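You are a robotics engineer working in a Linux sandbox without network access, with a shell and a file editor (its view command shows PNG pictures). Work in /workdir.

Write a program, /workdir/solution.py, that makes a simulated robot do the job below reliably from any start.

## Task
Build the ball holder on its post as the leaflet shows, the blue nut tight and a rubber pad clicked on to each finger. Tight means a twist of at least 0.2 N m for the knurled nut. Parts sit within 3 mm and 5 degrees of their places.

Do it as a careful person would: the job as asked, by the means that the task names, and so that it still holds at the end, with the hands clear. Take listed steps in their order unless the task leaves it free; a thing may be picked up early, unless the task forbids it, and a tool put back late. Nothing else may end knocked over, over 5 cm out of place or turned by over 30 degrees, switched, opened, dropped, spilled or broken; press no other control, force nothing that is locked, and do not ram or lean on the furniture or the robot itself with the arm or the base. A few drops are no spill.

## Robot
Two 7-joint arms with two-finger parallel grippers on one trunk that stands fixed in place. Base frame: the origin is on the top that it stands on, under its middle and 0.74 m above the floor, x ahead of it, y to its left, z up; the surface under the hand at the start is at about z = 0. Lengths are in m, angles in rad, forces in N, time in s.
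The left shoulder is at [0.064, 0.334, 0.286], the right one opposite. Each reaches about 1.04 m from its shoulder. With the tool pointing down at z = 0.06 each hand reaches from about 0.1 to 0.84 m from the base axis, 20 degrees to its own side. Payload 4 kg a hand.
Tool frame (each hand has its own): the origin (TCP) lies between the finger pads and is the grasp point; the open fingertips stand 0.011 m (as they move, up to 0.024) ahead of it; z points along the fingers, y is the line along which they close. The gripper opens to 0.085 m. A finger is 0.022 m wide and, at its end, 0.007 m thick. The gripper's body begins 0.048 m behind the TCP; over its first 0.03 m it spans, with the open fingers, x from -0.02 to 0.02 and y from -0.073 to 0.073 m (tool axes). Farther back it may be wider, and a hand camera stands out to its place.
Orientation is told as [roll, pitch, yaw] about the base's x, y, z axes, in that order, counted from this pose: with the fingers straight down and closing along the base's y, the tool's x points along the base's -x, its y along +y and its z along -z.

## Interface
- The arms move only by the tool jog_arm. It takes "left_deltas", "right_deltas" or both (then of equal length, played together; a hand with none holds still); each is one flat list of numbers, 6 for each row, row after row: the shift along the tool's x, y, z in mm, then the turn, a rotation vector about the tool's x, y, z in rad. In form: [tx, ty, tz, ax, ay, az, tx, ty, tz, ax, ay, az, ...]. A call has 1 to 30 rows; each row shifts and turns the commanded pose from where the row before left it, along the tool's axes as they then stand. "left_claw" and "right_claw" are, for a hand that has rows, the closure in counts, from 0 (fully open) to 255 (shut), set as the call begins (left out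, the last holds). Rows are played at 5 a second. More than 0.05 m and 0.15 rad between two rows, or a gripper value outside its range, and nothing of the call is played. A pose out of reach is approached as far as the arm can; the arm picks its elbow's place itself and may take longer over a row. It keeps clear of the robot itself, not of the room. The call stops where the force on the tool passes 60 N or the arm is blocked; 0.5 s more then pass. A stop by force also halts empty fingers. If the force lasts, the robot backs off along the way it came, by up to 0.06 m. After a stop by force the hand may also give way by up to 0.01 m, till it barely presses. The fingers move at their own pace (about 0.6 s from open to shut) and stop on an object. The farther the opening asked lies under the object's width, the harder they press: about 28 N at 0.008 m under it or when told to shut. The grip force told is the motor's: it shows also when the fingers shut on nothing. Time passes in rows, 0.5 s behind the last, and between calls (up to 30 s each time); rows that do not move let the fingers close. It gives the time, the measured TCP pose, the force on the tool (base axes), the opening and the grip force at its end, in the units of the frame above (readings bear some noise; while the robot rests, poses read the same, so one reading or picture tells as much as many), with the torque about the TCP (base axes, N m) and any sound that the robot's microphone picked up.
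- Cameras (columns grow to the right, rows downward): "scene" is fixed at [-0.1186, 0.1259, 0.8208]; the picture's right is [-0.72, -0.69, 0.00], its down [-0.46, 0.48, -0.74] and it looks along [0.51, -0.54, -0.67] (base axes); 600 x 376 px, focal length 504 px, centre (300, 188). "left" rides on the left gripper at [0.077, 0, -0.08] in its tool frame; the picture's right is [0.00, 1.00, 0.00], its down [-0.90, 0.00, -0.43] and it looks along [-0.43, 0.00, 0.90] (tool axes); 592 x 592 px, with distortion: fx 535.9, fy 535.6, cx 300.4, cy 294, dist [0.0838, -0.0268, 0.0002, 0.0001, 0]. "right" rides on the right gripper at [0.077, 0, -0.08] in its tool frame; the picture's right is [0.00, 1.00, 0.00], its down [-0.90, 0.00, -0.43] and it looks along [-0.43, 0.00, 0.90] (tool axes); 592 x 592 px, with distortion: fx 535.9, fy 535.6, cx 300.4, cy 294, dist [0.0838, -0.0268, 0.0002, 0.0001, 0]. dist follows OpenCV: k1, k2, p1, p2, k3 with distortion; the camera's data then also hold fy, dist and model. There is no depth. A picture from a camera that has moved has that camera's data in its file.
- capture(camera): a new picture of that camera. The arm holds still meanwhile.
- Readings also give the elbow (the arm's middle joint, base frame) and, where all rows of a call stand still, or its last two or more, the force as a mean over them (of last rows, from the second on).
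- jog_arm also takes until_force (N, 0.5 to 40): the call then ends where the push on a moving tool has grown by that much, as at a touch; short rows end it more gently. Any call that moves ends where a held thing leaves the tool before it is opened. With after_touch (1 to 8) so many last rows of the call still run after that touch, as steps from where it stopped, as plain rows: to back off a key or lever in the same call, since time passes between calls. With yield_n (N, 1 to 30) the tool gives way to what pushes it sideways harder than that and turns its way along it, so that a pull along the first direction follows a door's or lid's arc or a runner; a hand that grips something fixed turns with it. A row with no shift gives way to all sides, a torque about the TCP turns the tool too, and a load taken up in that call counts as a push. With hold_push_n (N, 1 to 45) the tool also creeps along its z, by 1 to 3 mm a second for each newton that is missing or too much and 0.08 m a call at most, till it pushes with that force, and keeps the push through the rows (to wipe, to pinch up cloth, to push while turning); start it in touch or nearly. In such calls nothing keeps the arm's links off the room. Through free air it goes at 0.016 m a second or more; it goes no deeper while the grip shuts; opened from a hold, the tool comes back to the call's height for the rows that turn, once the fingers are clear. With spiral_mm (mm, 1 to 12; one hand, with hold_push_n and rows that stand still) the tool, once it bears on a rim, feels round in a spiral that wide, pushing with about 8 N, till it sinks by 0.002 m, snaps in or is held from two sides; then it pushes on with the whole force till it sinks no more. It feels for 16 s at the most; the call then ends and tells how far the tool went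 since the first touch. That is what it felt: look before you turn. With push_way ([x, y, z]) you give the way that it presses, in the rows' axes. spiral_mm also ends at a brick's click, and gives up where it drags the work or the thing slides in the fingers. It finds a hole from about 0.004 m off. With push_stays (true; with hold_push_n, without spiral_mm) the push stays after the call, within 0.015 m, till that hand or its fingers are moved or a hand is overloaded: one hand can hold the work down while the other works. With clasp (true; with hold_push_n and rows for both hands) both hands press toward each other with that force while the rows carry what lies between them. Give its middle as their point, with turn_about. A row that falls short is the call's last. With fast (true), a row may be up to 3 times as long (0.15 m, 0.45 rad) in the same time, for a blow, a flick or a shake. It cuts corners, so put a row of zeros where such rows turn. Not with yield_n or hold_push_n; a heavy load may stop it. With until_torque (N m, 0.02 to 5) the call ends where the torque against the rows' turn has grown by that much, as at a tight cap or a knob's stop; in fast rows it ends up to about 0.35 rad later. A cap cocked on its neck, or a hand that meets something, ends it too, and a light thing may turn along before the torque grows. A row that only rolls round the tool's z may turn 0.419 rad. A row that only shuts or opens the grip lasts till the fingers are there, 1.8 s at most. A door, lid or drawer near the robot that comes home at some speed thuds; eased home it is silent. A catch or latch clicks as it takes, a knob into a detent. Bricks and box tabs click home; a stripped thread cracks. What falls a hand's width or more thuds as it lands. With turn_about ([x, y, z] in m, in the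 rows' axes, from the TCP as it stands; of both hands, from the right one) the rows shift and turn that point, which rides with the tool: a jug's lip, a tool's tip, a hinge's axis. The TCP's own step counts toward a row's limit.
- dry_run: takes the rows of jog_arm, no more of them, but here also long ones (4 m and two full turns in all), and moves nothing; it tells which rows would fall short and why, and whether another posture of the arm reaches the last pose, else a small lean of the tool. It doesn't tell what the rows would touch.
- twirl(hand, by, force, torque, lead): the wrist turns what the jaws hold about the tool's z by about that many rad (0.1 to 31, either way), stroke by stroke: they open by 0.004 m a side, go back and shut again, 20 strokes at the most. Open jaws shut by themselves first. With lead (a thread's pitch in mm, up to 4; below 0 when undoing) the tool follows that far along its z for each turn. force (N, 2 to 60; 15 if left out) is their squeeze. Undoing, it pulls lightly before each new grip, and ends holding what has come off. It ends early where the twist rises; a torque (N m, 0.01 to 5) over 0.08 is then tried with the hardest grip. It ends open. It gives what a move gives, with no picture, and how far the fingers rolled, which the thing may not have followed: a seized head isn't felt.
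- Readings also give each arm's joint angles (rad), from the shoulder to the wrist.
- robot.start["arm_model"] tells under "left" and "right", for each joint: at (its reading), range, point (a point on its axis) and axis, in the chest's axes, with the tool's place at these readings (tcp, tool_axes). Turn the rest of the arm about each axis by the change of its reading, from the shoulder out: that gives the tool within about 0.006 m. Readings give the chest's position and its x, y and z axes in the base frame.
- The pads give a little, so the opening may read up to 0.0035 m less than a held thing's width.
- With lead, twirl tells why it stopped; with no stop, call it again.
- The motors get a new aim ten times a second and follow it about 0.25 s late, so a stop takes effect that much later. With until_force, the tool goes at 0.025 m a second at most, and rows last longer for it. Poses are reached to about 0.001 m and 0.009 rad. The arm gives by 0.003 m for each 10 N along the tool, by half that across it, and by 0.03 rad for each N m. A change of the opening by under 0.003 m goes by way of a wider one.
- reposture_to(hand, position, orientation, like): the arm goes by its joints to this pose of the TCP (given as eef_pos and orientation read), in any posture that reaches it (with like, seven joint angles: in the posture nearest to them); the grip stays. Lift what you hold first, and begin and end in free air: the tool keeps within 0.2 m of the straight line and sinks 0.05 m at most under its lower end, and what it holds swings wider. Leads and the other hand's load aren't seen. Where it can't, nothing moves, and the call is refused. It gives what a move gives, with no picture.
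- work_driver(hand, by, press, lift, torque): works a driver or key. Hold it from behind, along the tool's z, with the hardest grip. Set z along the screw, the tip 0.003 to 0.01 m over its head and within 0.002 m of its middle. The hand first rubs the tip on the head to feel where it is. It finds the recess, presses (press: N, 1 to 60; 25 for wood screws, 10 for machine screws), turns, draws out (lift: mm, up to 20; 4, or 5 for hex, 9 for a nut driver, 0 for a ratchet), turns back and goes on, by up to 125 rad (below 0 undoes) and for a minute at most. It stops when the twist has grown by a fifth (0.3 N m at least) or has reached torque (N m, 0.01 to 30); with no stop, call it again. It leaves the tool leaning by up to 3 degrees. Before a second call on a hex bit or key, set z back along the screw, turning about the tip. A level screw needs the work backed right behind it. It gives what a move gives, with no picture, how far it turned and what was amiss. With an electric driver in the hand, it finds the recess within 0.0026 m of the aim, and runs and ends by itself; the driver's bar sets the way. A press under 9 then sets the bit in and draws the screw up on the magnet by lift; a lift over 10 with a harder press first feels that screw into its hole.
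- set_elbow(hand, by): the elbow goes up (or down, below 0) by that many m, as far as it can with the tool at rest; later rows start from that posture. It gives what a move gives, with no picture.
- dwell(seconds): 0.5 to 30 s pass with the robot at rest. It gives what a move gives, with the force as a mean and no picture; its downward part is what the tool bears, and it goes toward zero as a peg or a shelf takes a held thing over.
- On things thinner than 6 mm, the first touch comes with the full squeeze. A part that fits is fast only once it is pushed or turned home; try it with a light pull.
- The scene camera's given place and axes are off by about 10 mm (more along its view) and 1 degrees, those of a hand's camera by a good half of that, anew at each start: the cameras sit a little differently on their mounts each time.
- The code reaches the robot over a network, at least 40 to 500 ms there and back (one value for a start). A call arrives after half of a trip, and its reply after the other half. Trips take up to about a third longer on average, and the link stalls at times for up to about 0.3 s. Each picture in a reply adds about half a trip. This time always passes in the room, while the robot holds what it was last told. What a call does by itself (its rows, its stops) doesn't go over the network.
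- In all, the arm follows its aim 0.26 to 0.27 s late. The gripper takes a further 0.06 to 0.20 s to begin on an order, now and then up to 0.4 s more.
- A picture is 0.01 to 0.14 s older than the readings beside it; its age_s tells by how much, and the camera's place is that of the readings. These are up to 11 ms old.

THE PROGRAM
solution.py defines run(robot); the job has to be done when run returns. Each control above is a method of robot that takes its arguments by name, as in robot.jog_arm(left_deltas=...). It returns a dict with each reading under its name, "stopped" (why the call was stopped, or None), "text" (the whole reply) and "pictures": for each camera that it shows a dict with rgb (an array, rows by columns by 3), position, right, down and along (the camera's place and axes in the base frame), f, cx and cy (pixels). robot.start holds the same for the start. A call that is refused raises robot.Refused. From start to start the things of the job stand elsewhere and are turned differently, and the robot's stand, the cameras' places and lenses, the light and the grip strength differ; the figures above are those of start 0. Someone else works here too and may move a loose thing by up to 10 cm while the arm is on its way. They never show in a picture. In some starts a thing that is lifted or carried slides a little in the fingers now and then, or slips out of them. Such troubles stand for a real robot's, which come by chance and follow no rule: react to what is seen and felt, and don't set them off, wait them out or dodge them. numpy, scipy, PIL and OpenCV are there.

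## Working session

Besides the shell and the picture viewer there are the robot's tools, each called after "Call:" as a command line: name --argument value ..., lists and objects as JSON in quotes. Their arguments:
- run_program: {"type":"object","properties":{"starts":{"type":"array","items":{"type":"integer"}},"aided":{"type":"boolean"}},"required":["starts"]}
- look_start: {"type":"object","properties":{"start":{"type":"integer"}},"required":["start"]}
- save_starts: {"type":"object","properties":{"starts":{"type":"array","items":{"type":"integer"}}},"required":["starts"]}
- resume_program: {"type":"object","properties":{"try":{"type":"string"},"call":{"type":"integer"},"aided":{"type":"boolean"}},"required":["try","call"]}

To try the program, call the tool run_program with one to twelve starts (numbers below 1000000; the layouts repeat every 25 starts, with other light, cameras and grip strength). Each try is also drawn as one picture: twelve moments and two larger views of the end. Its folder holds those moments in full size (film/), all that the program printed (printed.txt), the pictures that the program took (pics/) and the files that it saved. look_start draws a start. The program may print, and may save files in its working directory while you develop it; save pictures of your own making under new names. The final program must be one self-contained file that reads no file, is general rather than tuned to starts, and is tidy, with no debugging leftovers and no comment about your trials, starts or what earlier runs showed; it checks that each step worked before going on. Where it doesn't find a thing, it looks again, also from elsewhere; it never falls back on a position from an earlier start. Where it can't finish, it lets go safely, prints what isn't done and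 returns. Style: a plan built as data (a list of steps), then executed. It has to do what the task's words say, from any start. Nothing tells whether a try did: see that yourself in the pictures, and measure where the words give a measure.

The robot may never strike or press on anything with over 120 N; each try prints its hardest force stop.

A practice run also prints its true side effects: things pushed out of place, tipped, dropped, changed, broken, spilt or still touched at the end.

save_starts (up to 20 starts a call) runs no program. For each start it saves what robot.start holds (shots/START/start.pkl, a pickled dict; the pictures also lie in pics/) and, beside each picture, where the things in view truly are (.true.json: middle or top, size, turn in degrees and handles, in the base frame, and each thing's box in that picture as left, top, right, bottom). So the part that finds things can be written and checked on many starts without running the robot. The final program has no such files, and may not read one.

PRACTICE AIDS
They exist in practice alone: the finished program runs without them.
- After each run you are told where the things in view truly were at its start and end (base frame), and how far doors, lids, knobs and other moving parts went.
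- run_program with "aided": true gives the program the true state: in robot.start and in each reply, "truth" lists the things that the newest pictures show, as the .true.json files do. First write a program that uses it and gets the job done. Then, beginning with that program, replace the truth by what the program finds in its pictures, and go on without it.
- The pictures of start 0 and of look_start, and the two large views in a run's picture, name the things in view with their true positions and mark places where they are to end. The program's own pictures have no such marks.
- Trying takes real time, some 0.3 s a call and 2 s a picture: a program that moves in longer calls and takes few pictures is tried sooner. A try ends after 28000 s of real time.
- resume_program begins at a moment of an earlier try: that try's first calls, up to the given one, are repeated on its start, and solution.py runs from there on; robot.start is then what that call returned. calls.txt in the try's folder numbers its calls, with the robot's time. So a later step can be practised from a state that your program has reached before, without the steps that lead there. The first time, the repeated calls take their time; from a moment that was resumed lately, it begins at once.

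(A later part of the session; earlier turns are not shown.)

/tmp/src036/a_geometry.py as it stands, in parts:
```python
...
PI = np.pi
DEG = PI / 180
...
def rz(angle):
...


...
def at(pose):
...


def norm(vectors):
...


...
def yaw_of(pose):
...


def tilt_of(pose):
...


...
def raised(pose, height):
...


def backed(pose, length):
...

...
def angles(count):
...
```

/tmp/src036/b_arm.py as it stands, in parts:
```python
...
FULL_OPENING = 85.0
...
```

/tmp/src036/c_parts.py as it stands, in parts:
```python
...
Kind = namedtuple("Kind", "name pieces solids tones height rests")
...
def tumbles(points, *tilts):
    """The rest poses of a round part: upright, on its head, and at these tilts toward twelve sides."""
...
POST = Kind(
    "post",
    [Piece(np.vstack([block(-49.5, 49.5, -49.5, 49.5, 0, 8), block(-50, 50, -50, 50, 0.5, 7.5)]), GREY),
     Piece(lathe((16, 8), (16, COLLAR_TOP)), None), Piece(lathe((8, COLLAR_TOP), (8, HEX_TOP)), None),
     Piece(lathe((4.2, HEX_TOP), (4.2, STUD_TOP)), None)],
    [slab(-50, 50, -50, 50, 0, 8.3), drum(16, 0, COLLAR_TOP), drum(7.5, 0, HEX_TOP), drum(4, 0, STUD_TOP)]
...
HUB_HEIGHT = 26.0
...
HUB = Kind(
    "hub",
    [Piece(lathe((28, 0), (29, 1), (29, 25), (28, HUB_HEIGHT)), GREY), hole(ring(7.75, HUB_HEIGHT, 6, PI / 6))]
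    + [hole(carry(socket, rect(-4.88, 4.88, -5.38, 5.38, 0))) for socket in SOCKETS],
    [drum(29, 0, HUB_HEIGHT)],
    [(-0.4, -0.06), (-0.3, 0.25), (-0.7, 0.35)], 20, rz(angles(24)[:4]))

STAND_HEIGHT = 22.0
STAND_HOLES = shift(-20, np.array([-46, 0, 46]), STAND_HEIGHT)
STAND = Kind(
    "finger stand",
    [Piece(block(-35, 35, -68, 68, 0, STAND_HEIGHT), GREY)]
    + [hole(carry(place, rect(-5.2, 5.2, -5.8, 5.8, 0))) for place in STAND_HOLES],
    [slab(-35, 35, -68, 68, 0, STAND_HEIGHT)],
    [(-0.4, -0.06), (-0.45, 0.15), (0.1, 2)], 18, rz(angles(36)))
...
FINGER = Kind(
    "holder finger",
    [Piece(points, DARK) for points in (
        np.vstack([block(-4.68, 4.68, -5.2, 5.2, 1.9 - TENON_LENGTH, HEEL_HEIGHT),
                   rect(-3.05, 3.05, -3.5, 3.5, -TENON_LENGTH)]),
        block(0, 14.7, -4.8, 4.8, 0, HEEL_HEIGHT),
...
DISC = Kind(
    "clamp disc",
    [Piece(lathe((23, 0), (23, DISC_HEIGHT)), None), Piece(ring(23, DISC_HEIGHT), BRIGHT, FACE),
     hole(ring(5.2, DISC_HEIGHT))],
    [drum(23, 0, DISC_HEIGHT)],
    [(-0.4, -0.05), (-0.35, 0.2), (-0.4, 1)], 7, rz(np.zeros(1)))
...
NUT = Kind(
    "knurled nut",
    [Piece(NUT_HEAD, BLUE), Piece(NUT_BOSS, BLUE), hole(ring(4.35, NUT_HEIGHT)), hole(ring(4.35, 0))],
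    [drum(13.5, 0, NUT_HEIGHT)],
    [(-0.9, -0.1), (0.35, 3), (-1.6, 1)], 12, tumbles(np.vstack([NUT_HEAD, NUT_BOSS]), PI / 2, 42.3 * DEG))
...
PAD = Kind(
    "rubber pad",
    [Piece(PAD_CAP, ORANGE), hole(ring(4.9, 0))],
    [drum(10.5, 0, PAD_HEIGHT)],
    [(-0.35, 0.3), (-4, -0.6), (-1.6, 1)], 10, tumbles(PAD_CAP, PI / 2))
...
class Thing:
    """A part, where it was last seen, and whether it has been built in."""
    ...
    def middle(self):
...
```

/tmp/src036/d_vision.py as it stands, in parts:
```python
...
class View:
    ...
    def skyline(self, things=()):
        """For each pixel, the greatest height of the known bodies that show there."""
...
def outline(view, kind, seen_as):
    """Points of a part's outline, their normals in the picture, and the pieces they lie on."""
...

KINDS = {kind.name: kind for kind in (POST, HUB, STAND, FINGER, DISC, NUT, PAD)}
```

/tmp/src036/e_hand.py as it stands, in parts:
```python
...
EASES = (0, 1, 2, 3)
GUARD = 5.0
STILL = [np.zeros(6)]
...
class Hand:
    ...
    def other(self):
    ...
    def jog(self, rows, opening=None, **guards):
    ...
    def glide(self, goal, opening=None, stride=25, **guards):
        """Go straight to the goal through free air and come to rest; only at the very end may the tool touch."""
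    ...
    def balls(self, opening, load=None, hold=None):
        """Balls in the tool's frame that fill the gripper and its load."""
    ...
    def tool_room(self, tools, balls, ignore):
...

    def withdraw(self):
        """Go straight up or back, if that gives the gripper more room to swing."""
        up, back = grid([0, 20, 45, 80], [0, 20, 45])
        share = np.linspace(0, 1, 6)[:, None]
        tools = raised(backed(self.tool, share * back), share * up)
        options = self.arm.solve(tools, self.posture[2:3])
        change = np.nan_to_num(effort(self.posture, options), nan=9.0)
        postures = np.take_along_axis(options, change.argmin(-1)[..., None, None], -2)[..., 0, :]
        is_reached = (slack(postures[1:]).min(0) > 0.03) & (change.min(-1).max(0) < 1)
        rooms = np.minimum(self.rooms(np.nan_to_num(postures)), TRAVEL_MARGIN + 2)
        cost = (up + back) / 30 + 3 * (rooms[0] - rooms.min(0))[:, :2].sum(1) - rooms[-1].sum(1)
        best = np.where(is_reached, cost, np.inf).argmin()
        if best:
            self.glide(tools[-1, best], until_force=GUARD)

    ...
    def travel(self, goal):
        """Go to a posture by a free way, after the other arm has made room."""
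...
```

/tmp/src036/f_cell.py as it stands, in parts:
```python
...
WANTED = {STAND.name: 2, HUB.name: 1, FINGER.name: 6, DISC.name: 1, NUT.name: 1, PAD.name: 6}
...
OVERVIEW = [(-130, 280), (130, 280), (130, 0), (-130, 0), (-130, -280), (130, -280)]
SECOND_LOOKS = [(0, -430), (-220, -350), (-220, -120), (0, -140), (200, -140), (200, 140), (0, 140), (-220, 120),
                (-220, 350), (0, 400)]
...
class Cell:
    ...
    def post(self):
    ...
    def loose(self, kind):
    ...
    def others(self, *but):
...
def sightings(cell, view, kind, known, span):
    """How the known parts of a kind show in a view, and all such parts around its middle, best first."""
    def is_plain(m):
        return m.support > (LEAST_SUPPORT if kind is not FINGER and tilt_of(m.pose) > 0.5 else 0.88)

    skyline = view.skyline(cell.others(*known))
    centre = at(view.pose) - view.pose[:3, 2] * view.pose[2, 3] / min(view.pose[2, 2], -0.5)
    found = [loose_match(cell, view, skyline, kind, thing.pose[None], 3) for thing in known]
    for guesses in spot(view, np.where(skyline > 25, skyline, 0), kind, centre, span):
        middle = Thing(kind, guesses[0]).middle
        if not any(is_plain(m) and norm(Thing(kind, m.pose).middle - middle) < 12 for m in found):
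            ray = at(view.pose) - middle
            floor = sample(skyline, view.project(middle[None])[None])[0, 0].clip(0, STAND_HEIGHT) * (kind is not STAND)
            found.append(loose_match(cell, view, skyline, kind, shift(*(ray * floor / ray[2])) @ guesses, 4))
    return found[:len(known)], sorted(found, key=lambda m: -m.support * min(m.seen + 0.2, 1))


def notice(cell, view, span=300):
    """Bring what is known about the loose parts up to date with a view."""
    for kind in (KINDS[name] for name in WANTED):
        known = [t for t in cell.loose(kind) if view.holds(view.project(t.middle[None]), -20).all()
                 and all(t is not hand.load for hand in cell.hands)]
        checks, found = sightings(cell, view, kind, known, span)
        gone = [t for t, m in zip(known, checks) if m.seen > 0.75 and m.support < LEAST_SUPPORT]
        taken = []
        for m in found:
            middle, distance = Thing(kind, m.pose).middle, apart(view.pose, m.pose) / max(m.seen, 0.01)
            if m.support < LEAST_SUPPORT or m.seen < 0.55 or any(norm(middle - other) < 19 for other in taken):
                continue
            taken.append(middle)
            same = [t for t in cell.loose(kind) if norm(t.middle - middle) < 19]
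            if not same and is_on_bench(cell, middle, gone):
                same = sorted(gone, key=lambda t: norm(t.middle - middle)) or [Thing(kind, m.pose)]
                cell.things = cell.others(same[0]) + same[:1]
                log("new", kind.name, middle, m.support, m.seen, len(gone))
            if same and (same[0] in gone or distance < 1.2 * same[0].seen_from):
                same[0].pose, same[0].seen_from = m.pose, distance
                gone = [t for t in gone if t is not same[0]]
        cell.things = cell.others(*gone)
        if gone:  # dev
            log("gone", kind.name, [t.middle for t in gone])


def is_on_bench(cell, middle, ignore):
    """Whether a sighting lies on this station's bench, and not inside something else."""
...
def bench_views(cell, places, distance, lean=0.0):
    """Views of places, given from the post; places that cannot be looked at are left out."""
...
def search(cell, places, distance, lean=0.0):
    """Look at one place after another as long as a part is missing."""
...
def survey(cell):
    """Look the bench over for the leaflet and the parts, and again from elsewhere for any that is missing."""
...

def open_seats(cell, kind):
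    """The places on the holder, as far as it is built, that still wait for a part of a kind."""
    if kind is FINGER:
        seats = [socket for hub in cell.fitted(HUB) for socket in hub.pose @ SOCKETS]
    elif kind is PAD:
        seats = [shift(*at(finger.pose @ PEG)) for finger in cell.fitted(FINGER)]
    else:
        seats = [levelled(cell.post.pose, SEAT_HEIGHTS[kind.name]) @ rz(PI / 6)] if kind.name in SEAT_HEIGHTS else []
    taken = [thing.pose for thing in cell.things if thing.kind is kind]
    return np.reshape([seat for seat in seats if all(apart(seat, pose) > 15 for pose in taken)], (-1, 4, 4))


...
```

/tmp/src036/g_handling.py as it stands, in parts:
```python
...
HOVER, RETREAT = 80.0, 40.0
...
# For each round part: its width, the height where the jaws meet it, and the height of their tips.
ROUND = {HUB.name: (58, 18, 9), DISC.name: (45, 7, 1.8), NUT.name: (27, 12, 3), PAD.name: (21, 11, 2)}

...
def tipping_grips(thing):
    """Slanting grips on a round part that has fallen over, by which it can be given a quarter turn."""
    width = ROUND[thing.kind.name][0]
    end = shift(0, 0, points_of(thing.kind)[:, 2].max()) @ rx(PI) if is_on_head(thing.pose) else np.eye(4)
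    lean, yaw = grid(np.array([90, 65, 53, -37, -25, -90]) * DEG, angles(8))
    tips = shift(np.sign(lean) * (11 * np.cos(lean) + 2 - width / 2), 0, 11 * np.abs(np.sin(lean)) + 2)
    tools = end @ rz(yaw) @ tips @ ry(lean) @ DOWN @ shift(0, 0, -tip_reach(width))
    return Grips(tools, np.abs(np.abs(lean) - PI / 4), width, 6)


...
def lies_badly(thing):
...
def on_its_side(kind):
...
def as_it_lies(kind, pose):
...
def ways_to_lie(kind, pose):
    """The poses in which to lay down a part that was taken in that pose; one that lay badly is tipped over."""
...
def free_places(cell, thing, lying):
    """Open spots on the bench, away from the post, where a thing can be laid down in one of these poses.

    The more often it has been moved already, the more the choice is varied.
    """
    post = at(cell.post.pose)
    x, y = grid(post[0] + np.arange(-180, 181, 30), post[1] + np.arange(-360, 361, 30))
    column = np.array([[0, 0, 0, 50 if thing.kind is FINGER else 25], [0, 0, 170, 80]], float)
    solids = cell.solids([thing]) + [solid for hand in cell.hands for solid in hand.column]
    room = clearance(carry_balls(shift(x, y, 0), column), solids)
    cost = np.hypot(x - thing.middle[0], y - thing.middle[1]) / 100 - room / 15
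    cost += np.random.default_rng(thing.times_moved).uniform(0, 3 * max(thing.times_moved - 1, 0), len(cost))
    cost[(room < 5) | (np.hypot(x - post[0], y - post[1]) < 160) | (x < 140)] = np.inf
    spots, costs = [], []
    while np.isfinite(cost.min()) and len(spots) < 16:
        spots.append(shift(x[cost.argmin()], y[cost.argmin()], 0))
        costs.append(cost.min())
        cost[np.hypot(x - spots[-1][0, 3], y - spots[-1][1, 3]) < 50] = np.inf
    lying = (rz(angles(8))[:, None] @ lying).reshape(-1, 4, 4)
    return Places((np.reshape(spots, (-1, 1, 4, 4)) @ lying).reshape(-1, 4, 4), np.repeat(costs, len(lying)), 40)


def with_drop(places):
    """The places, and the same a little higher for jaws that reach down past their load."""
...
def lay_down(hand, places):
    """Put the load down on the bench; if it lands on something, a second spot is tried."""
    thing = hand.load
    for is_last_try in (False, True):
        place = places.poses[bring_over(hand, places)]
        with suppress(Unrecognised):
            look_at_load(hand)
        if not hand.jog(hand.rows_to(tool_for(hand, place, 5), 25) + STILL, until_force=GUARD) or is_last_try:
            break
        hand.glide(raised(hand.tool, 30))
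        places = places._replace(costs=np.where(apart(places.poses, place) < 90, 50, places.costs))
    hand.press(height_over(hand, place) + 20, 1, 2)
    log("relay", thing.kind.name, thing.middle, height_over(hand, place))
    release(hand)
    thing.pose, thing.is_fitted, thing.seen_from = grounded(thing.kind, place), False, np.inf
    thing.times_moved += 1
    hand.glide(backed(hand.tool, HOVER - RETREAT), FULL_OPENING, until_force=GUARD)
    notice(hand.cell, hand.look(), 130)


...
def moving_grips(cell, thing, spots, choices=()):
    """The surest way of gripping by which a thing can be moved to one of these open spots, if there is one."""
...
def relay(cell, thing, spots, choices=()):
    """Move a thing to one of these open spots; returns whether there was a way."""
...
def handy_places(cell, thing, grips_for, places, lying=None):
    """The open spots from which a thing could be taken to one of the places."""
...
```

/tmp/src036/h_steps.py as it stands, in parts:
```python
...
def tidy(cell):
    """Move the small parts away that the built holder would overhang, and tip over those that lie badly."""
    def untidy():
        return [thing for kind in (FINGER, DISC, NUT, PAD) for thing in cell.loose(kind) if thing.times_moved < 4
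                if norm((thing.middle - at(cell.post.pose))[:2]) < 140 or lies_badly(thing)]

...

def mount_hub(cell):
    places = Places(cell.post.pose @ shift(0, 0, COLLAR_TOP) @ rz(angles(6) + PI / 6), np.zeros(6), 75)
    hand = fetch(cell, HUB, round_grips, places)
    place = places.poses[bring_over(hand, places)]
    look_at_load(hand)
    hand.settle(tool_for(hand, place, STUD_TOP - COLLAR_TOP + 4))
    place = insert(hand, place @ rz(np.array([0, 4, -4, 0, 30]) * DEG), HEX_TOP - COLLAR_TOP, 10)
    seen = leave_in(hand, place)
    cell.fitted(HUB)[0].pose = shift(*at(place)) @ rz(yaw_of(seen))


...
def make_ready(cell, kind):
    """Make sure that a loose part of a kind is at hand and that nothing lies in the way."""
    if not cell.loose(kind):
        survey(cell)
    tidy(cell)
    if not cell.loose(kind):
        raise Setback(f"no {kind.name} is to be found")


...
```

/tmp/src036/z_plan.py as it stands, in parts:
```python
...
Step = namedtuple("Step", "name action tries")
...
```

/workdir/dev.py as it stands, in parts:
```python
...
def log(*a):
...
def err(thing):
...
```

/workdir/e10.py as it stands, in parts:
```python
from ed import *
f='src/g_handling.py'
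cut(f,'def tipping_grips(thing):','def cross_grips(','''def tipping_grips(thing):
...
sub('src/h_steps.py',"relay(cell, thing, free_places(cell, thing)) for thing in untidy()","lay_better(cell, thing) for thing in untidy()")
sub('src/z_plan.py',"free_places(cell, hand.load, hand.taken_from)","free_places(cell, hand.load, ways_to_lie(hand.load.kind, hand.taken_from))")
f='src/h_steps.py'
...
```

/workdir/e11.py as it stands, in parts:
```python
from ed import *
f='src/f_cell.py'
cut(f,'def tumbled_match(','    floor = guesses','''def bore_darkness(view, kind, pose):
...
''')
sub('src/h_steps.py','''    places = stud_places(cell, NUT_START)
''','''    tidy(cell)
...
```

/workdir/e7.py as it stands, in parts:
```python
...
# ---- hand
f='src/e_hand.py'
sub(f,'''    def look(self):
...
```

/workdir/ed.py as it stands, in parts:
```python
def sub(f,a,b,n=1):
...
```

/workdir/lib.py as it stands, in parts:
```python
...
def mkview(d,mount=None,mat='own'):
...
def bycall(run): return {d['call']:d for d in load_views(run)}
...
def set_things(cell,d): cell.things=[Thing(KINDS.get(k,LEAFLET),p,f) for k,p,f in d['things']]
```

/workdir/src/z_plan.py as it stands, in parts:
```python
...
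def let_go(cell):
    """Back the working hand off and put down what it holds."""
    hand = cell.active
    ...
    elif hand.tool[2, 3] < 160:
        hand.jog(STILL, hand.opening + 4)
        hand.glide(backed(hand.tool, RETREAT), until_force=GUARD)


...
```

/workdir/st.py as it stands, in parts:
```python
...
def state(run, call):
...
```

```bash
cd /workdir && sed -n 130,206p src/c_parts.py; sed -n 1,92p src/d_vision.py
```

```text
ANY_LEAFLET = [slab(215, 450, -330, 290, 0, 275), slab(150, 215, -330, 290, 0, 130)]
BENCH_TOP = slab(-2000, 2000, -2000, 2000, -100, 0)
CAMERA_POLE = [drum(55, 0, 66), slab(-60, 76, -31, 31, 80, 111), drum(27, 0, 1000)]
ARM_COLUMN = [drum(47, 0, 40), drum(50, 40, 200), drum(68, 200, 350)]


class Thing:
    """A part, where it was last seen, and whether it has been built in."""

    def __init__(self, kind, pose, is_fitted=False, seen_from=np.inf):
        self.kind, self.pose, self.is_fitted, self.seen_from = kind, pose, is_fitted, seen_from
        self.times_moved = 0

    @property
    def is_astray(self):
        """Whether it lies on the holder, where it has been found from several views and one view tells less."""
        return self.seen_from == 0

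    @property
    def middle(self):
        return at(self.pose @ (BELLY if self.kind is FINGER else shift(0, 0, self.kind.height / 2)))

    @property
    def solids(self):
        return placed(self.kind.solids, self.pose)


def shown_pieces(kind, toward_eye):
    """The numbers of the pieces that show from a side: the bodies, and the rims on the end that faces it."""
    return [number for number, piece in enumerate(kind.pieces)
            if piece.role == BODY or toward_eye[2] * (1 if piece.points[0, 2] else -1) > 0.2 * norm(toward_eye)]


def points_of(kind):
    return np.vstack([piece.points for piece in kind.pieces])


def grounded(kind, pose):
    """The pose lifted or lowered till the part touches the bench."""
    return raised(pose, -carry(pose, points_of(kind))[:, 2].min())


def balls_of(kind):
    """Small balls spread over a part, to test it against solids."""
    points = np.vstack([piece.points[::1 if len(piece.points) < 20 else 5] for piece in kind.pieces])
    return np.c_[points, np.zeros(len(points))]


def placed(solids, pose):
    return [solid._replace(pose=pose @ solid.pose) for solid in solids]


HORIZON = 40.0


def clearance(balls, solids):
    """For each set of balls, its distance from the solids, up to HORIZON."""
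    flat = balls.reshape(-1, 4)
    centres, radii = flat[:, :3], flat[:, 3]
    under = centres[:, 2] - radii
    least = np.full(len(flat), HORIZON)
    low, high = (centres - radii[:, None]).min(0) - HORIZON, (centres + radii[:, None]).max(0) + HORIZON
    for pose, half, radius in solids:
        extent = np.abs(pose[:3, :3]) @ (half + [radius, radius, 0])
        if (at(pose) + extent < low).any() or (at(pose) - extent > high).any():
            continue
        near = np.flatnonzero(under < pose[2, 3] + extent[2] + HORIZON)
        x, y, z = (np.abs((centres[near] - at(pose)) @ pose[:3, :3]) - half).T
        side = np.hypot(np.maximum(x, 0), np.maximum(y, 0)) + np.minimum(np.maximum(x, y), 0) - radius
        gap = np.hypot(np.maximum(side, 0), np.maximum(z, 0)) + np.minimum(np.maximum(side, z), 0)
        least[near] = np.minimum(least[near], gap - radii[near])
    return least.reshape(balls.shape[:-1]).min(-1)


def ball_clearance(balls, others):
    gaps = cdist(balls.reshape(-1, 4)[:, :3], others[:, :3]) - others[:, 3]
    return (gaps.min(1).reshape(balls.shape[:-1]) - balls[..., 3]).min(-1)


# ---------------------------------------------------------------- pictures

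TONE_MIX = np.array([[-0.5, 1, -0.5], [-1, 0, 1], [1 / 3, 1 / 3, 1 / 3]], np.float32)
MAT_GREEN = 0.135
FLAT = (5, 5, 0, 0, 0, 0.2)

# Support is the share of the outline in view that lies on an edge; seen is the share in view.
Match = namedtuple("Match", "pose support seen")


def told_pose(picture):
    pose = shift(*(1000 * np.asarray(picture["position"])))
    pose[:3, :3] = Rotation.from_matrix(np.array([picture[k] for k in ("right", "down", "along")]).T).as_matrix()
    return pose


def sample(image, pixels):
    pixels = pixels.astype(np.float32)
    return cv2.remap(image, pixels[..., 0], pixels[..., 1], cv2.INTER_LINEAR, borderMode=cv2.BORDER_CONSTANT)


def paint(image, pixels, value):
    hull = cv2.convexHull(np.round(np.clip(pixels, -2000, 2000) * 8).astype(np.int32))
    cv2.fillConvexPoly(image, hull, float(value), shift=3)


class View:
    """One picture, the pose of its camera and the bodies that move with that camera."""

    def __init__(self, picture, pose, jaws=(), mat=None):
        self.pose, self.jaws = pose, jaws
        self.rgb = picture["rgb"].astype(np.float32)
        self.focal = np.array([picture["f"], picture.get("fy", picture["f"])])
        self.centre = np.array([picture["cx"], picture["cy"]])
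        self.lens = picture.get("dist", np.zeros(5))
        tone = np.log(cv2.GaussianBlur(self.rgb, (0, 0), 0.7) + 4) @ TONE_MIX.T
        lit = tone[::4, ::4][tone[::4, ::4, 2] > 3.5]
        green = np.percentile(lit[:, 0], 90) if mat is None else mat[0]
        on_mat = lit[np.abs(lit[:, 0] - green) < 0.04]
        self.mat = np.median(on_mat, 0) if mat is None or len(on_mat) > 500 else mat
        self.tone = tone - self.mat
        self.rgb[..., 1] *= np.exp(MAT_GREEN - self.mat[0])

    def pixels(self, points):
        """Where points in the camera's frame show; far outside for those that do not."""
        k1, k2, p1, p2, k3 = self.lens
        x, y = np.moveaxis(points[..., :2] / np.maximum(points[..., 2:], 1), -1, 0)
        r2 = np.minimum(x * x + y * y, 1)
        scale = 1 + r2 * (k1 + r2 * (k2 + r2 * k3) + 2 * (p1 * y + p2 * x) / np.maximum(r2, 1e-9))
        return np.stack([x * scale + p2 * r2, y * scale + p1 * r2], -1) * self.focal + self.centre

    def project(self, points):
        return self.pixels(carry(inv(self.pose), points))

    def holds(self, pixels, border=4):
        return ((pixels > border) & (pixels < np.array(self.rgb.shape[1::-1]) - 1 - border)).all(-1)

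    def skyline(self, things=()):
        """For each pixel, the greatest height of the known bodies that show there."""
        bodies = [carry(t.pose, piece.points) for t in things for piece in t.kind.pieces if piece.role == BODY]
        image = np.full(self.rgb.shape[:2], -99, np.float32)
        for points in sorted(bodies, key=lambda p: p[:, 2].max()):
            if carry(inv(self.pose), points)[:, 2].min() > 5:
                paint(image, self.project(points), points[:, 2].max())
        for points in self.jaws:
            paint(image, self.project(points), 999)
        return cv2.dilate(image, np.ones((5, 5), np.uint8))

    def likeness(self, kind):
        """1 where a pixel has the colour of that kind, else -1."""
        low, high = np.array(kind.tones, float).T
        return cv2.inRange(self.tone, low, high).astype(np.float32) / 127.5 - 1


def outline(view, kind, seen_as):
    """Points of a part's outline, their normals in the picture, and the pieces they lie on."""
    bodies = np.zeros(view.rgb.shape[:2], np.uint8)
    loops = []
    for number in shown_pieces(kind, at(inv(seen_as))):
        piece = kind.pieces[number]
        pixels = view.pixels(carry(seen_as, piece.points))
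        order = cv2.convexHull(pixels.astype(np.float32), returnPoints=False).ravel()
        order = np.r_[order, order[0]]
        if piece.role == BODY:
            paint(bodies, pixels, 1)
        if piece.cue:
            sides = np.diff(pixels[order], axis=0)
            loops.append((number, piece.points[order], sides, np.r_[0, np.cumsum(norm(sides) + 1e-9)]))
    spacing = max(2.0, sum(loop[3][-1] for loop in loops) / 330)
    points, normals, pieces = [], [], []
```

```bash
cd /workdir && cat > e1.py <<'EOF'
from ed import *
sub('src/c_parts.py', """    [(-0.4, -0.06), (-0.3, 0.25), (-0.7, 0.35)], 20, rz(angles(24)[:4]))
""", """    [(-0.4, -0.06), (-0.3, 0.25), (-0.7, 0.35)], 20, rz(angles(24)[:4]))
# On its head or on its rim, the hub is known by its bare outline.
FALLEN_HUB = Kind("fallen hub", HUB.pieces[:1], HUB.solids, HUB.tones[:2] + [(-1.2, 0.35)], HUB_HEIGHT,
                  tumbles(HUB.pieces[0].points, PI / 2)[1:])
""")
sub('src/d_vision.py', "(POST, HUB, STAND,", "(POST, HUB, FALLEN_HUB, STAND,")
sub('src/f_cell.py', '''def notice(cell, view, span=300):
    """Bring what is known about the loose parts up to date with a view."""
    for kind in (KINDS[name] for name in WANTED):
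''', '''def notice(cell, view, span=300, kinds=()):
    """Bring what is known about the loose parts, or those of some kinds, up to date with a view."""
    for kind in kinds or [KINDS[name] for name in WANTED] + [FALLEN_HUB] * bool(cell.loose(FALLEN_HUB)):
''')
sub('src/f_cell.py', '''def open_seats(cell, kind):''', '''def search_fallen_hub(cell):
    for view in bench_views(cell, OVERVIEW + SECOND_LOOKS, 400):
        notice(cell, view, kinds=[FALLEN_HUB])
        if cell.loose(FALLEN_HUB):
            return


def open_seats(cell, kind):''')
sub('src/g_handling.py', """ROUND = {HUB.name: (58, 18, 9), DISC.name: (45, 7, 1.8), NUT.name: (27, 12, 3), PAD.name: (21, 11, 2)}""",
"""ROUND = {HUB.name: (58, 18, 9), FALLEN_HUB.name: (58, 18, 9), DISC.name: (45, 7, 1.8), NUT.name: (27, 12, 3),
         PAD.name: (21, 11, 2)}""")
sub('src/g_handling.py', "(11 * np.cos(lean) + 2 - width / 2)", "(11 * np.cos(lean) + 2 - min(width / 2, 14))")
sub('src/g_handling.py', "    column = np.array([[0, 0, 0, 50 if thing.kind is FINGER else 25], [0, 0, 170, 80]], float)\n",
 "    column = np.array([[0, 0, 0, 25 if thing.kind in (DISC, NUT, PAD) else 50], [0, 0, 170, 80]], float)\n")
sub('src/g_handling.py', """    hand.glide(backed(hand.tool, HOVER - RETREAT), FULL_OPENING, until_force=GUARD)
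""", """    hand.draw_back(HOVER - RETREAT, FULL_OPENING)
""")
sub('src/e_hand.py', '''    def withdraw(self):''', '''    def draw_back(self, distance, opening):
        """Go back along the tool, or straight up if that has more room; if one way is blocked, go the other."""
        steps = np.linspace(0, distance, 7)
        back, up = backed(self.tool, steps), raised(self.tool, steps)
        back_room, up_room = (np.minimum(self.tool_room(way, self.balls(opening), []), 3).sum() for way in (back, up))
        first, second = (up, back) if up_room > back_room + 3 else (back, up)
        try:
            self.glide(first[-1], opening, until_force=GUARD)
        except Blocked:
            self.glide(second[-1], until_force=GUARD)

    def withdraw(self):''')
sub('src/z_plan.py', """        hand.jog(STILL, hand.opening + 4)
        hand.glide(backed(hand.tool, RETREAT), until_force=GUARD)
""", """        hand.jog(STILL, hand.opening + 4)
        hand.draw_back(RETREAT, hand.opening)
""")
sub('src/h_steps.py', "for kind in (FINGER, DISC, NUT, PAD) for thing in cell.loose(kind) if thing.times_moved < 4\n                if norm((thing.middle - at(cell.post.pose))[:2]) < 140 or lies_badly(thing)]",
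 "for kind in (FALLEN_HUB, FINGER, DISC, NUT, PAD) for thing in cell.loose(kind)\n                if norm((thing.middle - at(cell.post.pose))[:2]) < 140 or lies_badly(thing) if thing.times_moved < 4]")
sub('src/h_steps.py', '''def mount_hub(cell):''', '''def right_hub(cell):
    """Find a hub that has fallen over, tip it till it lies flat, and look for it again."""
    search_fallen_hub(cell)
    spots = [thing.middle for thing in cell.loose(FALLEN_HUB)]  # dev
    try:
        tidy(cell)
    finally:
        cell.things = cell.others(*cell.loose(FALLEN_HUB))
    search(cell, OVERVIEW, 420)


def mount_hub(cell):''')
EOF
python e1.py; rm e1.py; grep -n "kind in (\|kind not in\|thing.kind in\| in (NUT" src/*.py
```

```text
src/d_vision.py:214:KINDS = {kind.name: kind for kind in (POST, HUB, FALLEN_HUB, STAND, FINGER, DISC, NUT, PAD)}
src/f_cell.py:190:    if kind in (NUT, PAD):
src/g_handling.py:289:    column = np.array([[0, 0, 0, 25 if thing.kind in (DISC, NUT, PAD) else 50], [0, 0, 170, 80]], float)
src/h_steps.py:48:        return [thing for kind in (FALLEN_HUB, FINGER, DISC, NUT, PAD) for thing in cell.loose(kind)
```

```bash
cd /workdir && cat > e1.py <<'EOF'
from ed import *
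sub('src/h_steps.py', '''    spots = [thing.middle for thing in cell.loose(FALLEN_HUB)]  # dev
    try:
        tidy(cell)
    finally:
        cell.things = cell.others(*cell.loose(FALLEN_HUB))
''', '''    tidy(cell)
    cell.things = cell.others(*cell.loose(FALLEN_HUB))
''')
sub('src/h_steps.py', '''        survey(cell)
    tidy(cell)
''', '''        survey(cell)
    if kind is HUB and not cell.loose(HUB):
        right_hub(cell)
    tidy(cell)
''')
EOF
python e1.py; rm e1.py; cat > t66.py <<'EOF'
from st import *
import lib
run='035_start171'; D=bycall(run); sn=sorted(int(f.split('_')[-1][:-4]) for f in glob.glob(f'runs/{run}/state_*.pkl')); print(sn)
cell=state(run,sn[-2] if len(sn)>1 else sn[0])
for c in [c for c in D if 137<=c<=206]:
    d=D[c]; set_things(cell,d); v=mkview(d)
    _,found=sightings(cell,v,FALLEN_HUB,[],300)
    print(c,[(Thing(FALLEN_HUB,m.pose).middle.round().tolist(),round(tilt_of(m.pose)/DEG),round(m.support,2),round(m.seen,2),bool(is_on_bench(cell,Thing(FALLEN_HUB,m.pose).middle,[]))) for m in found if m.support>0.35])
for c in (146,164,194):
    notice(cell,mkview(D[c]),kinds=[FALLEN_HUB])
for t in cell.loose(FALLEN_HUB):
    print(t.middle,yaw_of(t.pose)/DEG)
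    for e in EASES:
        sp=free_places(cell,t,ways_to_lie(t.kind,t.pose))._replace(ease=e)
        print(e,moving_grips(cell,t,sp),moving_grips(cell,t,free_places(cell,t,as_it_lies(t.kind,t.pose))._replace(ease=e),[low_grips]))
EOF
python t66.py
```

```text
[2, 46, 64, 123, 639]
137 [([253.0, 39.0, 37.0], 90, np.float64(0.5), np.float64(1.0), True), ([253.0, 39.0, 37.0], 90, np.float64(0.5), np.float64(1.0), True), ([253.0, 5.0, 37.0], 90, np.float64(0.5), np.float64(1.0), True), ([203.0, 53.0, 37.0], 90, np.float64(0.49), np.float64(1.0), True), ([203.0, -7.0, 37.0], 90, np.float64(0.46), np.float64(0.84), True), ([192.0, 39.0, 37.0], 90, np.float64(0.43), np.float64(0.83), True), ([35.0, 12.0, 29.0], 90, np.float64(0.37), np.float64(0.65), False), ([-2.0, -27.0, 29.0], 90, np.float64(0.49), np.float64(0.27), False)]
140 [([187.0, 4.0, 37.0], 90, np.float64(0.44), np.float64(0.88), True), ([243.0, 36.0, 37.0], 90, np.float64(0.44), np.float64(0.88), True), ([231.0, -8.0, 37.0], 90, np.float64(0.43), np.float64(0.89), True), ([231.0, -8.0, 37.0], 90, np.float64(0.43), np.float64(0.89), True), ([187.0, 4.0, 37.0], 90, np.float64(0.43), np.float64(0.89), True), ([199.0, 48.0, 37.0], 90, np.float64(0.43), np.float64(0.88), True), ([231.0, 48.0, 37.0], 90, np.float64(0.43), np.float64(0.88), True)]
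143 [([276.0, 186.0, 51.0], 90, np.float64(0.81), np.float64(0.46), True), ([292.0, 266.0, 51.0], 90, np.float64(0.45), np.float64(0.7), True), ([264.0, 266.0, 51.0], 90, np.float64(0.39), np.float64(0.91), True)]
146 [([461.0, 241.0, 29.0], 90, np.float64(0.72), np.float64(0.94), True), ([291.0, 289.0, 51.0], 90, np.float64(0.49), np.float64(1.0), True), ([298.0, 289.0, 51.0], 90, np.float64(0.49), np.float64(1.0), True), ([549.0, 279.0, 29.0], 90, np.float64(0.42), np.float64(0.54), False)]
149 [([460.0, 242.0, 29.0], 90, np.float64(0.95), np.float64(0.44), True), ([210.0, -11.0, 37.0], 90, np.float64(0.53), np.float64(0.89), True), ([210.0, 49.0, 37.0], 90, np.float64(0.48), np.float64(0.86), True), ([241.0, -11.0, 37.0], 90, np.float64(0.45), np.float64(0.93), True), ([241.0, 50.0, 37.0], 90, np.float64(0.45), np.float64(0.9), True), ([253.0, 37.0, 37.0], 90, np.float64(0.42), np.float64(1.0), True)]
152 [([178.0, 36.0, 37.0], 90, np.float64(0.5), np.float64(1.0), True), ([226.0, -11.0, 37.0], 90, np.float64(0.48), np.float64(0.9), True), ([225.0, 50.0, 37.0], 90, np.float64(0.48), np.float64(0.88), True), ([178.0, 2.0, 37.0], 90, np.float64(0.47), np.float64(1.0), True), ([234.0, 37.0, 37.0], 90, np.float64(0.43), np.float64(0.82), True), ([234.0, 2.0, 37.0], 90, np.float64(0.39), np.float64(0.83), True), ([42.0, -9.0, 29.0], 90, np.float64(0.38), np.float64(1.0), False)]
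155 [([65.0, -493.0, 29.0], 90, np.float64(0.41), np.float64(0.9), True), ([219.0, -18.0, 37.0], 90, np.float64(0.36), np.float64(0.26), True)]
158 [([93.0, -329.0, 29.0], 90, np.float64(0.56), np.float64(0.43), True)]
161 [([277.0, 185.0, 51.0], 90, np.float64(0.51), np.float64(0.81), True), ([264.0, 267.0, 51.0], 90, np.float64(0.4), np.float64(0.98), True), ([196.0, 59.0, 37.0], 90, np.float64(0.45), np.float64(0.51), True)]
164 [([461.0, 241.0, 29.0], 90, np.float64(0.72), np.float64(0.95), True), ([291.0, 290.0, 51.0], 90, np.float64(0.5), np.float64(1.0), True), ([298.0, 290.0, 51.0], 90, np.float64(0.5), np.float64(1.0), True), ([291.0, 290.0, 51.0], 90, np.float64(0.5), np.float64(1.0), True)]
167 [([241.0, -11.0, 37.0], 90, np.float64(0.53), np.float64(0.91), True), ([209.0, -11.0, 37.0], 90, np.float64(0.52), np.float64(0.89), True), ([209.0, 50.0, 37.0], 90, np.float64(0.49), np.float64(0.87), True), ([240.0, 50.0, 37.0], 90, np.float64(0.48), np.float64(0.91), True), ([253.0, 37.0, 37.0], 90, np.float64(0.44), np.float64(1.0), True)]
170 [([226.0, -11.0, 37.0], 90, np.float64(0.5), np.float64(0.9), True), ([192.0, 51.0, 37.0], 90, np.float64(0.49), np.float64(0.93), True), ([192.0, -11.0, 37.0], 90, np.float64(0.49), np.float64(0.92), True), ([226.0, 51.0, 37.0], 90, np.float64(0.47), np.float64(0.91), True), ([178.0, 37.0, 37.0], 90, np.float64(0.46), np.float64(1.0), True), ([236.0, 2.0, 37.0], 90, np.float64(0.44), np.float64(0.82), True), ([236.0, 2.0, 37.0], 90, np.float64(0.44), np.float64(0.82), True), ([43.0, -2.0, 29.0], 90, np.float64(0.4), np.float64(1.0), False)]
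173 [([-67.0, -315.0, 29.0], 90, np.float64(0.37), np.float64(0.76), True), ([239.0, -12.0, 37.0], 90, np.float64(0.42), np.float64(0.34), True)]
176 [([89.0, -315.0, 29.0], 90, np.float64(0.45), np.float64(0.72), True)]
179 []
182 [([-78.0, -328.0, 29.0], 90, np.float64(0.46), np.float64(0.65), True)]
185 [([187.0, 24.0, 37.0], 90, np.float64(0.47), np.float64(0.83), True), ([187.0, -5.0, 37.0], 90, np.float64(0.44), np.float64(0.88), True), ([246.0, -6.0, 37.0], 90, np.float64(0.39), np.float64(0.92), True), ([233.0, -17.0, 37.0], 90, np.float64(0.36), np.float64(1.0), True), ([0.0, 27.0, 29.0], 90, np.float64(0.37), np.float64(0.74), False)]
188 [([252.0, -7.0, 37.0], 90, np.float64(0.43), np.float64(1.0), True), ([200.0, -7.0, 37.0], 90, np.float64(0.42), np.float64(0.75), True), ([90.0, -316.0, 29.0], 90, np.float64(0.53), np.float64(0.41), True), ([200.0, 22.0, 37.0], 90, np.float64(0.36), np.float64(0.63), True), ([239.0, 37.0, 37.0], 90, np.float64(0.46), np.float64(0.36), True)]
191 []
194 [([460.0, 241.0, 29.0], 90, np.float64(0.92), np.float64(1.0), True), ([250.0, 58.0, 37.0], 90, np.float64(0.41), np.float64(0.82), True)]
197 [([252.0, 42.0, 37.0], 90, np.float64(0.51), np.float64(1.0), True), ([252.0, 9.0, 37.0], 90, np.float64(0.51), np.float64(1.0), True), ([203.0, 57.0, 37.0], 90, np.float64(0.5), np.float64(1.0), True), ([236.0, 57.0, 37.0], 90, np.float64(0.49), np.float64(1.0), True), ([194.0, 42.0, 37.0], 90, np.float64(0.42), np.float64(0.8), True), ([72.0, 299.0, 29.0], 90, np.float64(0.56), np.float64(0.49), True), ([236.0, -0.0, 37.0], 90, np.float64(0.38), np.float64(0.8), True), ([194.0, 9.0, 37.0], 90, np.float64(0.41), np.float64(0.68), True)]
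200 [([229.0, 55.0, 37.0], 90, np.float64(0.51), np.float64(1.0), True), ([181.0, 7.0, 37.0], 90, np.float64(0.5), np.float64(1.0), True), ([181.0, 40.0, 37.0], 90, np.float64(0.49), np.float64(1.0), True), ([-11.0, 35.0, 29.0], 90, np.float64(0.44), np.float64(0.9), False), ([15.0, 36.0, 29.0], 90, np.float64(0.44), np.float64(1.0), False), ([239.0, 40.0, 37.0], 90, np.float64(0.4), np.float64(0.83), True)]
203 [([266.0, 521.0, 29.0], 90, np.float64(0.69), np.float64(0.5), False)]
206 [([269.0, 279.0, 51.0], 90, np.float64(0.52), np.float64(1.0), True), ([269.0, 279.0, 51.0], 90, np.float64(0.52), np.float64(1.0), True), ([267.0, 523.0, 29.0], 90, np.float64(0.52), np.float64(1.0), False), ([285.0, 228.0, 51.0], 90, np.float64(0.38), np.float64(0.42), True)]
[459.95 241.47  29.  ] -49.27773698990923
0 None None
1 None None
2 None None
3 None None
```

```bash
cd /workdir && cat > e1.py <<'EOF'
from ed import *
sub('src/f_cell.py', '''    skyline = view.skyline(cell.others(*known))
    centre =''', '''    skyline = view.skyline(cell.others(*known))
    if kind is FALLEN_HUB:
        skyline[skyline > 0] = 999
    centre =''')
EOF
python e1.py; rm e1.py; python t66.py | sed 's/np.float64//g' | grep -v '\[\]$' | cut -c1-200 | head -24; cat > x8.py <<'EOF'
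def fell(mode, cell):
    hub = cell.loose(HUB)[0]; hub.kind = FALLEN_HUB
    def put(lying):
        for ease in EASES:
            spots = free_places(cell, hub, lying)._replace(ease=ease)
            if relay(cell, hub, spots, [tipping_grips]): return True
            if relay(cell, hub, handy_places(cell, hub, tipping_grips, with_drop(spots), on_its_side(FALLEN_HUB) if lies_badly(hub) else np.eye(4)[None]), [tipping_grips, round_grips]):
                if relay(cell, hub, free_places(cell, hub, lying)._replace(ease=ease), [tipping_grips]): return True
    log('PUT rim', put(on_its_side(FALLEN_HUB)), hub.middle, err(Thing(HUB, hub.pose)))
    if mode == 'head': log('PUT head', put(FALLEN_HUB.rests[:1]), hub.middle, err(Thing(HUB, hub.pose)))
    cell.things = cell.others(hub)
    cell.active.travel(cell.active.rest)
import os
_n = int(os.getcwd().split('start')[-1])
PLAN = PLAN[:3] + [Step('fell', partial(fell, 'head' if _n % 2 else 'rim'), 1), PLAN[4]]
EOF
python build.py dev x8.py
```

```text
[2, 46, 64, 123, 639]
137 [([35.0, 12.0, 29.0], 90, (0.37), (0.65), False), ([-2.0, -27.0, 29.0], 90, (0.49), (0.27), False)]
146 [([461.0, 241.0, 29.0], 90, (0.72), (0.94), True), ([549.0, 279.0, 29.0], 90, (0.42), (0.54), False)]
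149 [([460.0, 242.0, 29.0], 90, (0.95), (0.44), True)]
152 [([42.0, -9.0, 29.0], 90, (0.38), (1.0), False)]
155 [([65.0, -493.0, 29.0], 90, (0.41), (0.9), True)]
158 [([93.0, -329.0, 29.0], 90, (0.56), (0.43), True)]
164 [([461.0, 241.0, 29.0], 90, (0.72), (0.95), True)]
170 [([43.0, -2.0, 29.0], 90, (0.4), (1.0), False)]
173 [([-67.0, -315.0, 29.0], 90, (0.37), (0.76), True)]
176 [([89.0, -315.0, 29.0], 90, (0.45), (0.72), True)]
182 [([-78.0, -328.0, 29.0], 90, (0.46), (0.65), True)]
185 [([0.0, 27.0, 29.0], 90, (0.37), (0.74), False), ([-101.0, 17.0, 29.0], 90, (0.49), (0.42), True)]
188 [([90.0, -316.0, 29.0], 90, (0.53), (0.41), True)]
194 [([460.0, 241.0, 29.0], 90, (0.92), (1.0), True)]
197 [([72.0, 299.0, 29.0], 90, (0.56), (0.49), True)]
200 [([-11.0, 35.0, 29.0], 90, (0.44), (0.9), False), ([15.0, 36.0, 29.0], 90, (0.44), (1.0), False)]
203 [([266.0, 521.0, 29.0], 90, (0.69), (0.5), False)]
206 [([267.0, 523.0, 29.0], 90, (0.52), (1.0), False)]
[459.95 241.47  29.  ] -49.27754505802335
0 None None
1 None None
2 None None
3 None None
2219 lines
```

Call:
run_program --starts '[180,185,196]' --aided true

```text
start 180: the program ran to its end; ended at 1985 s after 803 calls; force stops 0; side effects: none; picture: runs/037_start180/film.png
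truly, at the start (base frame, m): holder hub middle [0.083, 0.098, 0.013], turned -97.0 degrees; holder finger middle [0.451, 0.044, 0.009], turned 64.0 degrees; holder finger middle [0.254, 0.041, 0.012], turned 168.0 degrees; holder finger middle [0.185, 0.133, 0.01], turned 113.0 degrees; holder finger middle [0.341, -0.345, 0.009], turned 139.0 degrees; holder finger middle [0.22, -0.031, 0.009], turned 165.0 degrees; holder finger middle [0.516, -0.337, 0.009], turned -157.0 degrees; clamp disc middle [0.113, -0.032, 0.004], turned -64.0 degrees; knurled nut middle [0.421, 0.073, 0.008], turned 73.0 degrees; rubber pad middle [0.252, 0.226, 0.009], turned 23.0 degrees; rubber pad middle [0.199, 0.308, 0.009], turned -68.0 degrees; rubber pad middle [0.277, 0.13, 0.009], turned -156.0 degrees; rubber pad middle [0.466, -0.082, 0.009], turned 68.0 degrees; rubber pad middle [0.379, -0.076, 0.009], turned -78.0 degrees; rubber pad middle [0.212, -0.111, 0.009], turned 29.0 degrees; finger stand middle [0.39, -0.195, 0.011], turned -90.0 degrees
truly, at the end (base frame, m): holder hub middle [0.284, 0.382, 0.029], turned -105.0 degrees; holder finger middle [0.451, 0.044, 0.009], turned 64.0 degrees; holder finger middle [0.254, 0.041, 0.012], turned 168.0 degrees; holder finger middle [0.185, 0.133, 0.01], turned 113.0 degrees; holder finger middle [0.341, -0.345, 0.009], turned 139.0 degrees; holder finger middle [0.22, -0.031, 0.009], turned 165.0 degrees; holder finger middle [0.516, -0.337, 0.009], turned -157.0 degrees; clamp disc middle [0.113, -0.032, 0.004], turned -64.0 degrees; knurled nut middle [0.421, 0.073, 0.008], turned 73.0 degrees; rubber pad middle [0.252, 0.226, 0.009], turned 23.0 degrees; rubber pad middle [0.199, 0.308, 0.009], turned -68.0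 degrees; rubber pad middle [0.277, 0.13, 0.009], turned -156.0 degrees; rubber pad middle [0.466, -0.082, 0.009], turned 68.0 degrees; rubber pad middle [0.379, -0.076, 0.009], turned -78.0 degrees; rubber pad middle [0.212, -0.111, 0.009], turned 29.0 degrees; air coupling middle [0.37, 0.52, 0.024], turned -90.0 degrees
Stopped, as the jaws did not close on the fallen hub. Not done: put the hub on the post.
t 1985.0 cpu 924 calls 803

start 185: the program ran to its end; ended at 108 s after 45 calls; force stops 0; side effects: none; picture: runs/037_start185/film.png
truly, at the start (base frame, m): holder hub middle [0.431, -0.524, 0.013], turned 173.0 degrees; holder finger middle [0.408, -0.397, 0.009], turned -42.0 degrees; holder finger middle [0.415, -0.099, 0.01], turned -67.0 degrees; holder finger middle [0.319, -0.395, 0.01], turned -145.0 degrees; holder finger middle [0.17, -0.552, 0.009], turned -39.0 degrees; holder finger middle [0.109, -0.765, 0.009], turned 164.0 degrees; holder finger middle [0.302, -0.692, 0.009], turned -60.0 degrees; clamp disc middle [0.216, -0.407, 0.004], turned -71.0 degrees; knurled nut middle [0.505, -0.539, 0.008], turned 13.0 degrees; rubber pad middle [0.529, -0.324, 0.009], turned -1.0 degrees; rubber pad middle [0.468, -0.186, 0.009], turned -99.0 degrees; rubber pad middle [0.176, -0.291, 0.009], turned -35.0 degrees; rubber pad middle [0.264, -0.608, 0.009], turned 53.0 degrees; rubber pad middle [0.497, -0.584, 0.009], turned 72.0 degrees; rubber pad middle [0.393, -0.59, 0.009], turned -125.0 degrees; parts bin middle [0.642, 0.015, 0.063], turned -92.0 degrees
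truly, at the end (base frame, m): holder hub middle [0.447, -0.564, 0.013], turned 169.0 degrees; holder finger middle [0.408, -0.397, 0.009], turned -42.0 degrees; holder finger middle [0.415, -0.099, 0.01], turned -67.0 degrees; holder finger middle [0.319, -0.395, 0.01], turned -145.0 degrees; holder finger middle [0.17, -0.552, 0.009], turned -39.0 degrees; holder finger middle [0.109, -0.765, 0.009], turned 164.0 degrees; holder finger middle [0.302, -0.692, 0.009], turned -60.0 degrees; clamp disc middle [0.216, -0.407, 0.004], turned -71.0 degrees; knurled nut middle [0.505, -0.539, 0.008], turned 13.0 degrees; rubber pad middle [0.529, -0.324, 0.009], turned -1.0 degrees; rubber pad middle [0.468, -0.186, 0.009], turned -99.0 degrees; rubber pad middle [0.176, -0.291, 0.009], turned -35.0 degrees; rubber pad middle [0.264, -0.608, 0.009], turned 53.0 degrees; rubber pad middle [0.497, -0.584, 0.009], turned 72.0 degrees; rubber pad middle [0.393, -0.59, 0.009], turned -125.0 degrees; leaflet middle [0.649, 0.34, 0.133], turned -90.0 degrees
Stopped, as the fallen hub is not where it was. Not done: fell; put the hub on the post.
t 107.8 cpu 28 calls 45

start 196: the program ran to its end; ended at 176 s after 75 calls; force stops 0; side effects: none; picture: runs/037_start196/film.png
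truly, at the start (base frame, m): holder hub middle [0.397, 0.194, 0.013], turned -146.0 degrees; holder finger middle [0.411, 0.102, 0.009], turned 175.0 degrees; holder finger middle [0.149, 0.142, 0.01], turned 163.0 degrees; holder finger middle [0.3, 0.063, 0.01], turned -79.0 degrees; holder finger middle [0.114, -0.076, 0.009], turned -111.0 degrees; holder finger middle [0.374, -0.193, 0.01], turned 109.0 degrees; holder finger middle [0.206, -0.107, 0.009], turned 51.0 degrees; clamp disc middle [0.022, 0.145, 0.004], turned 111.0 degrees; knurled nut middle [0.214, -0.291, 0.008], turned -100.0 degrees; rubber pad middle [0.091, 0.011, 0.009], turned -156.0 degrees; rubber pad middle [0.148, 0.225, 0.009], turned -138.0 degrees; rubber pad middle [0.372, 0.006, 0.009], turned 35.0 degrees; rubber pad middle [0.14, -0.23, 0.009], turned -61.0 degrees; rubber pad middle [0.385, -0.238, 0.009], turned -43.0 degrees; rubber pad middle [0.375, -0.056, 0.009], turned 166.0 degrees; finger stand middle [0.307, -0.219, 0.011], turned -88.0 degrees
truly, at the end (base frame, m): holder hub middle [0.403, 0.226, 0.013], turned 43.0 degrees; holder finger middle [0.411, 0.102, 0.009], turned 175.0 degrees; holder finger middle [0.149, 0.142, 0.01], turned 163.0 degrees; holder finger middle [0.3, 0.063, 0.01], turned -79.0 degrees; holder finger middle [0.114, -0.076, 0.009], turned -111.0 degrees; holder finger middle [0.374, -0.193, 0.01], turned 109.0 degrees; holder finger middle [0.206, -0.107, 0.009], turned 51.0 degrees; clamp disc middle [0.022, 0.145, 0.004], turned 111.0 degrees; knurled nut middle [0.214, -0.291, 0.008], turned -100.0 degrees; rubber pad middle [0.091, 0.011, 0.009], turned -156.0 degrees; rubber pad middle [0.148, 0.225, 0.009], turned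 -138.0 degrees; rubber pad middle [0.372, 0.006, 0.009], turned 35.0 degrees; rubber pad middle [0.14, -0.23, 0.009], turned -61.0 degrees; rubber pad middle [0.385, -0.238, 0.009], turned -43.0 degrees; rubber pad middle [0.375, -0.056, 0.009], turned 166.0 degrees; air coupling middle [0.27, 0.52, 0.024], turned -90.0 degrees
Stopped, as the part left the fingers. Not done: fell; put the hub on the post.
t 175.6 cpu 34 calls 74
```

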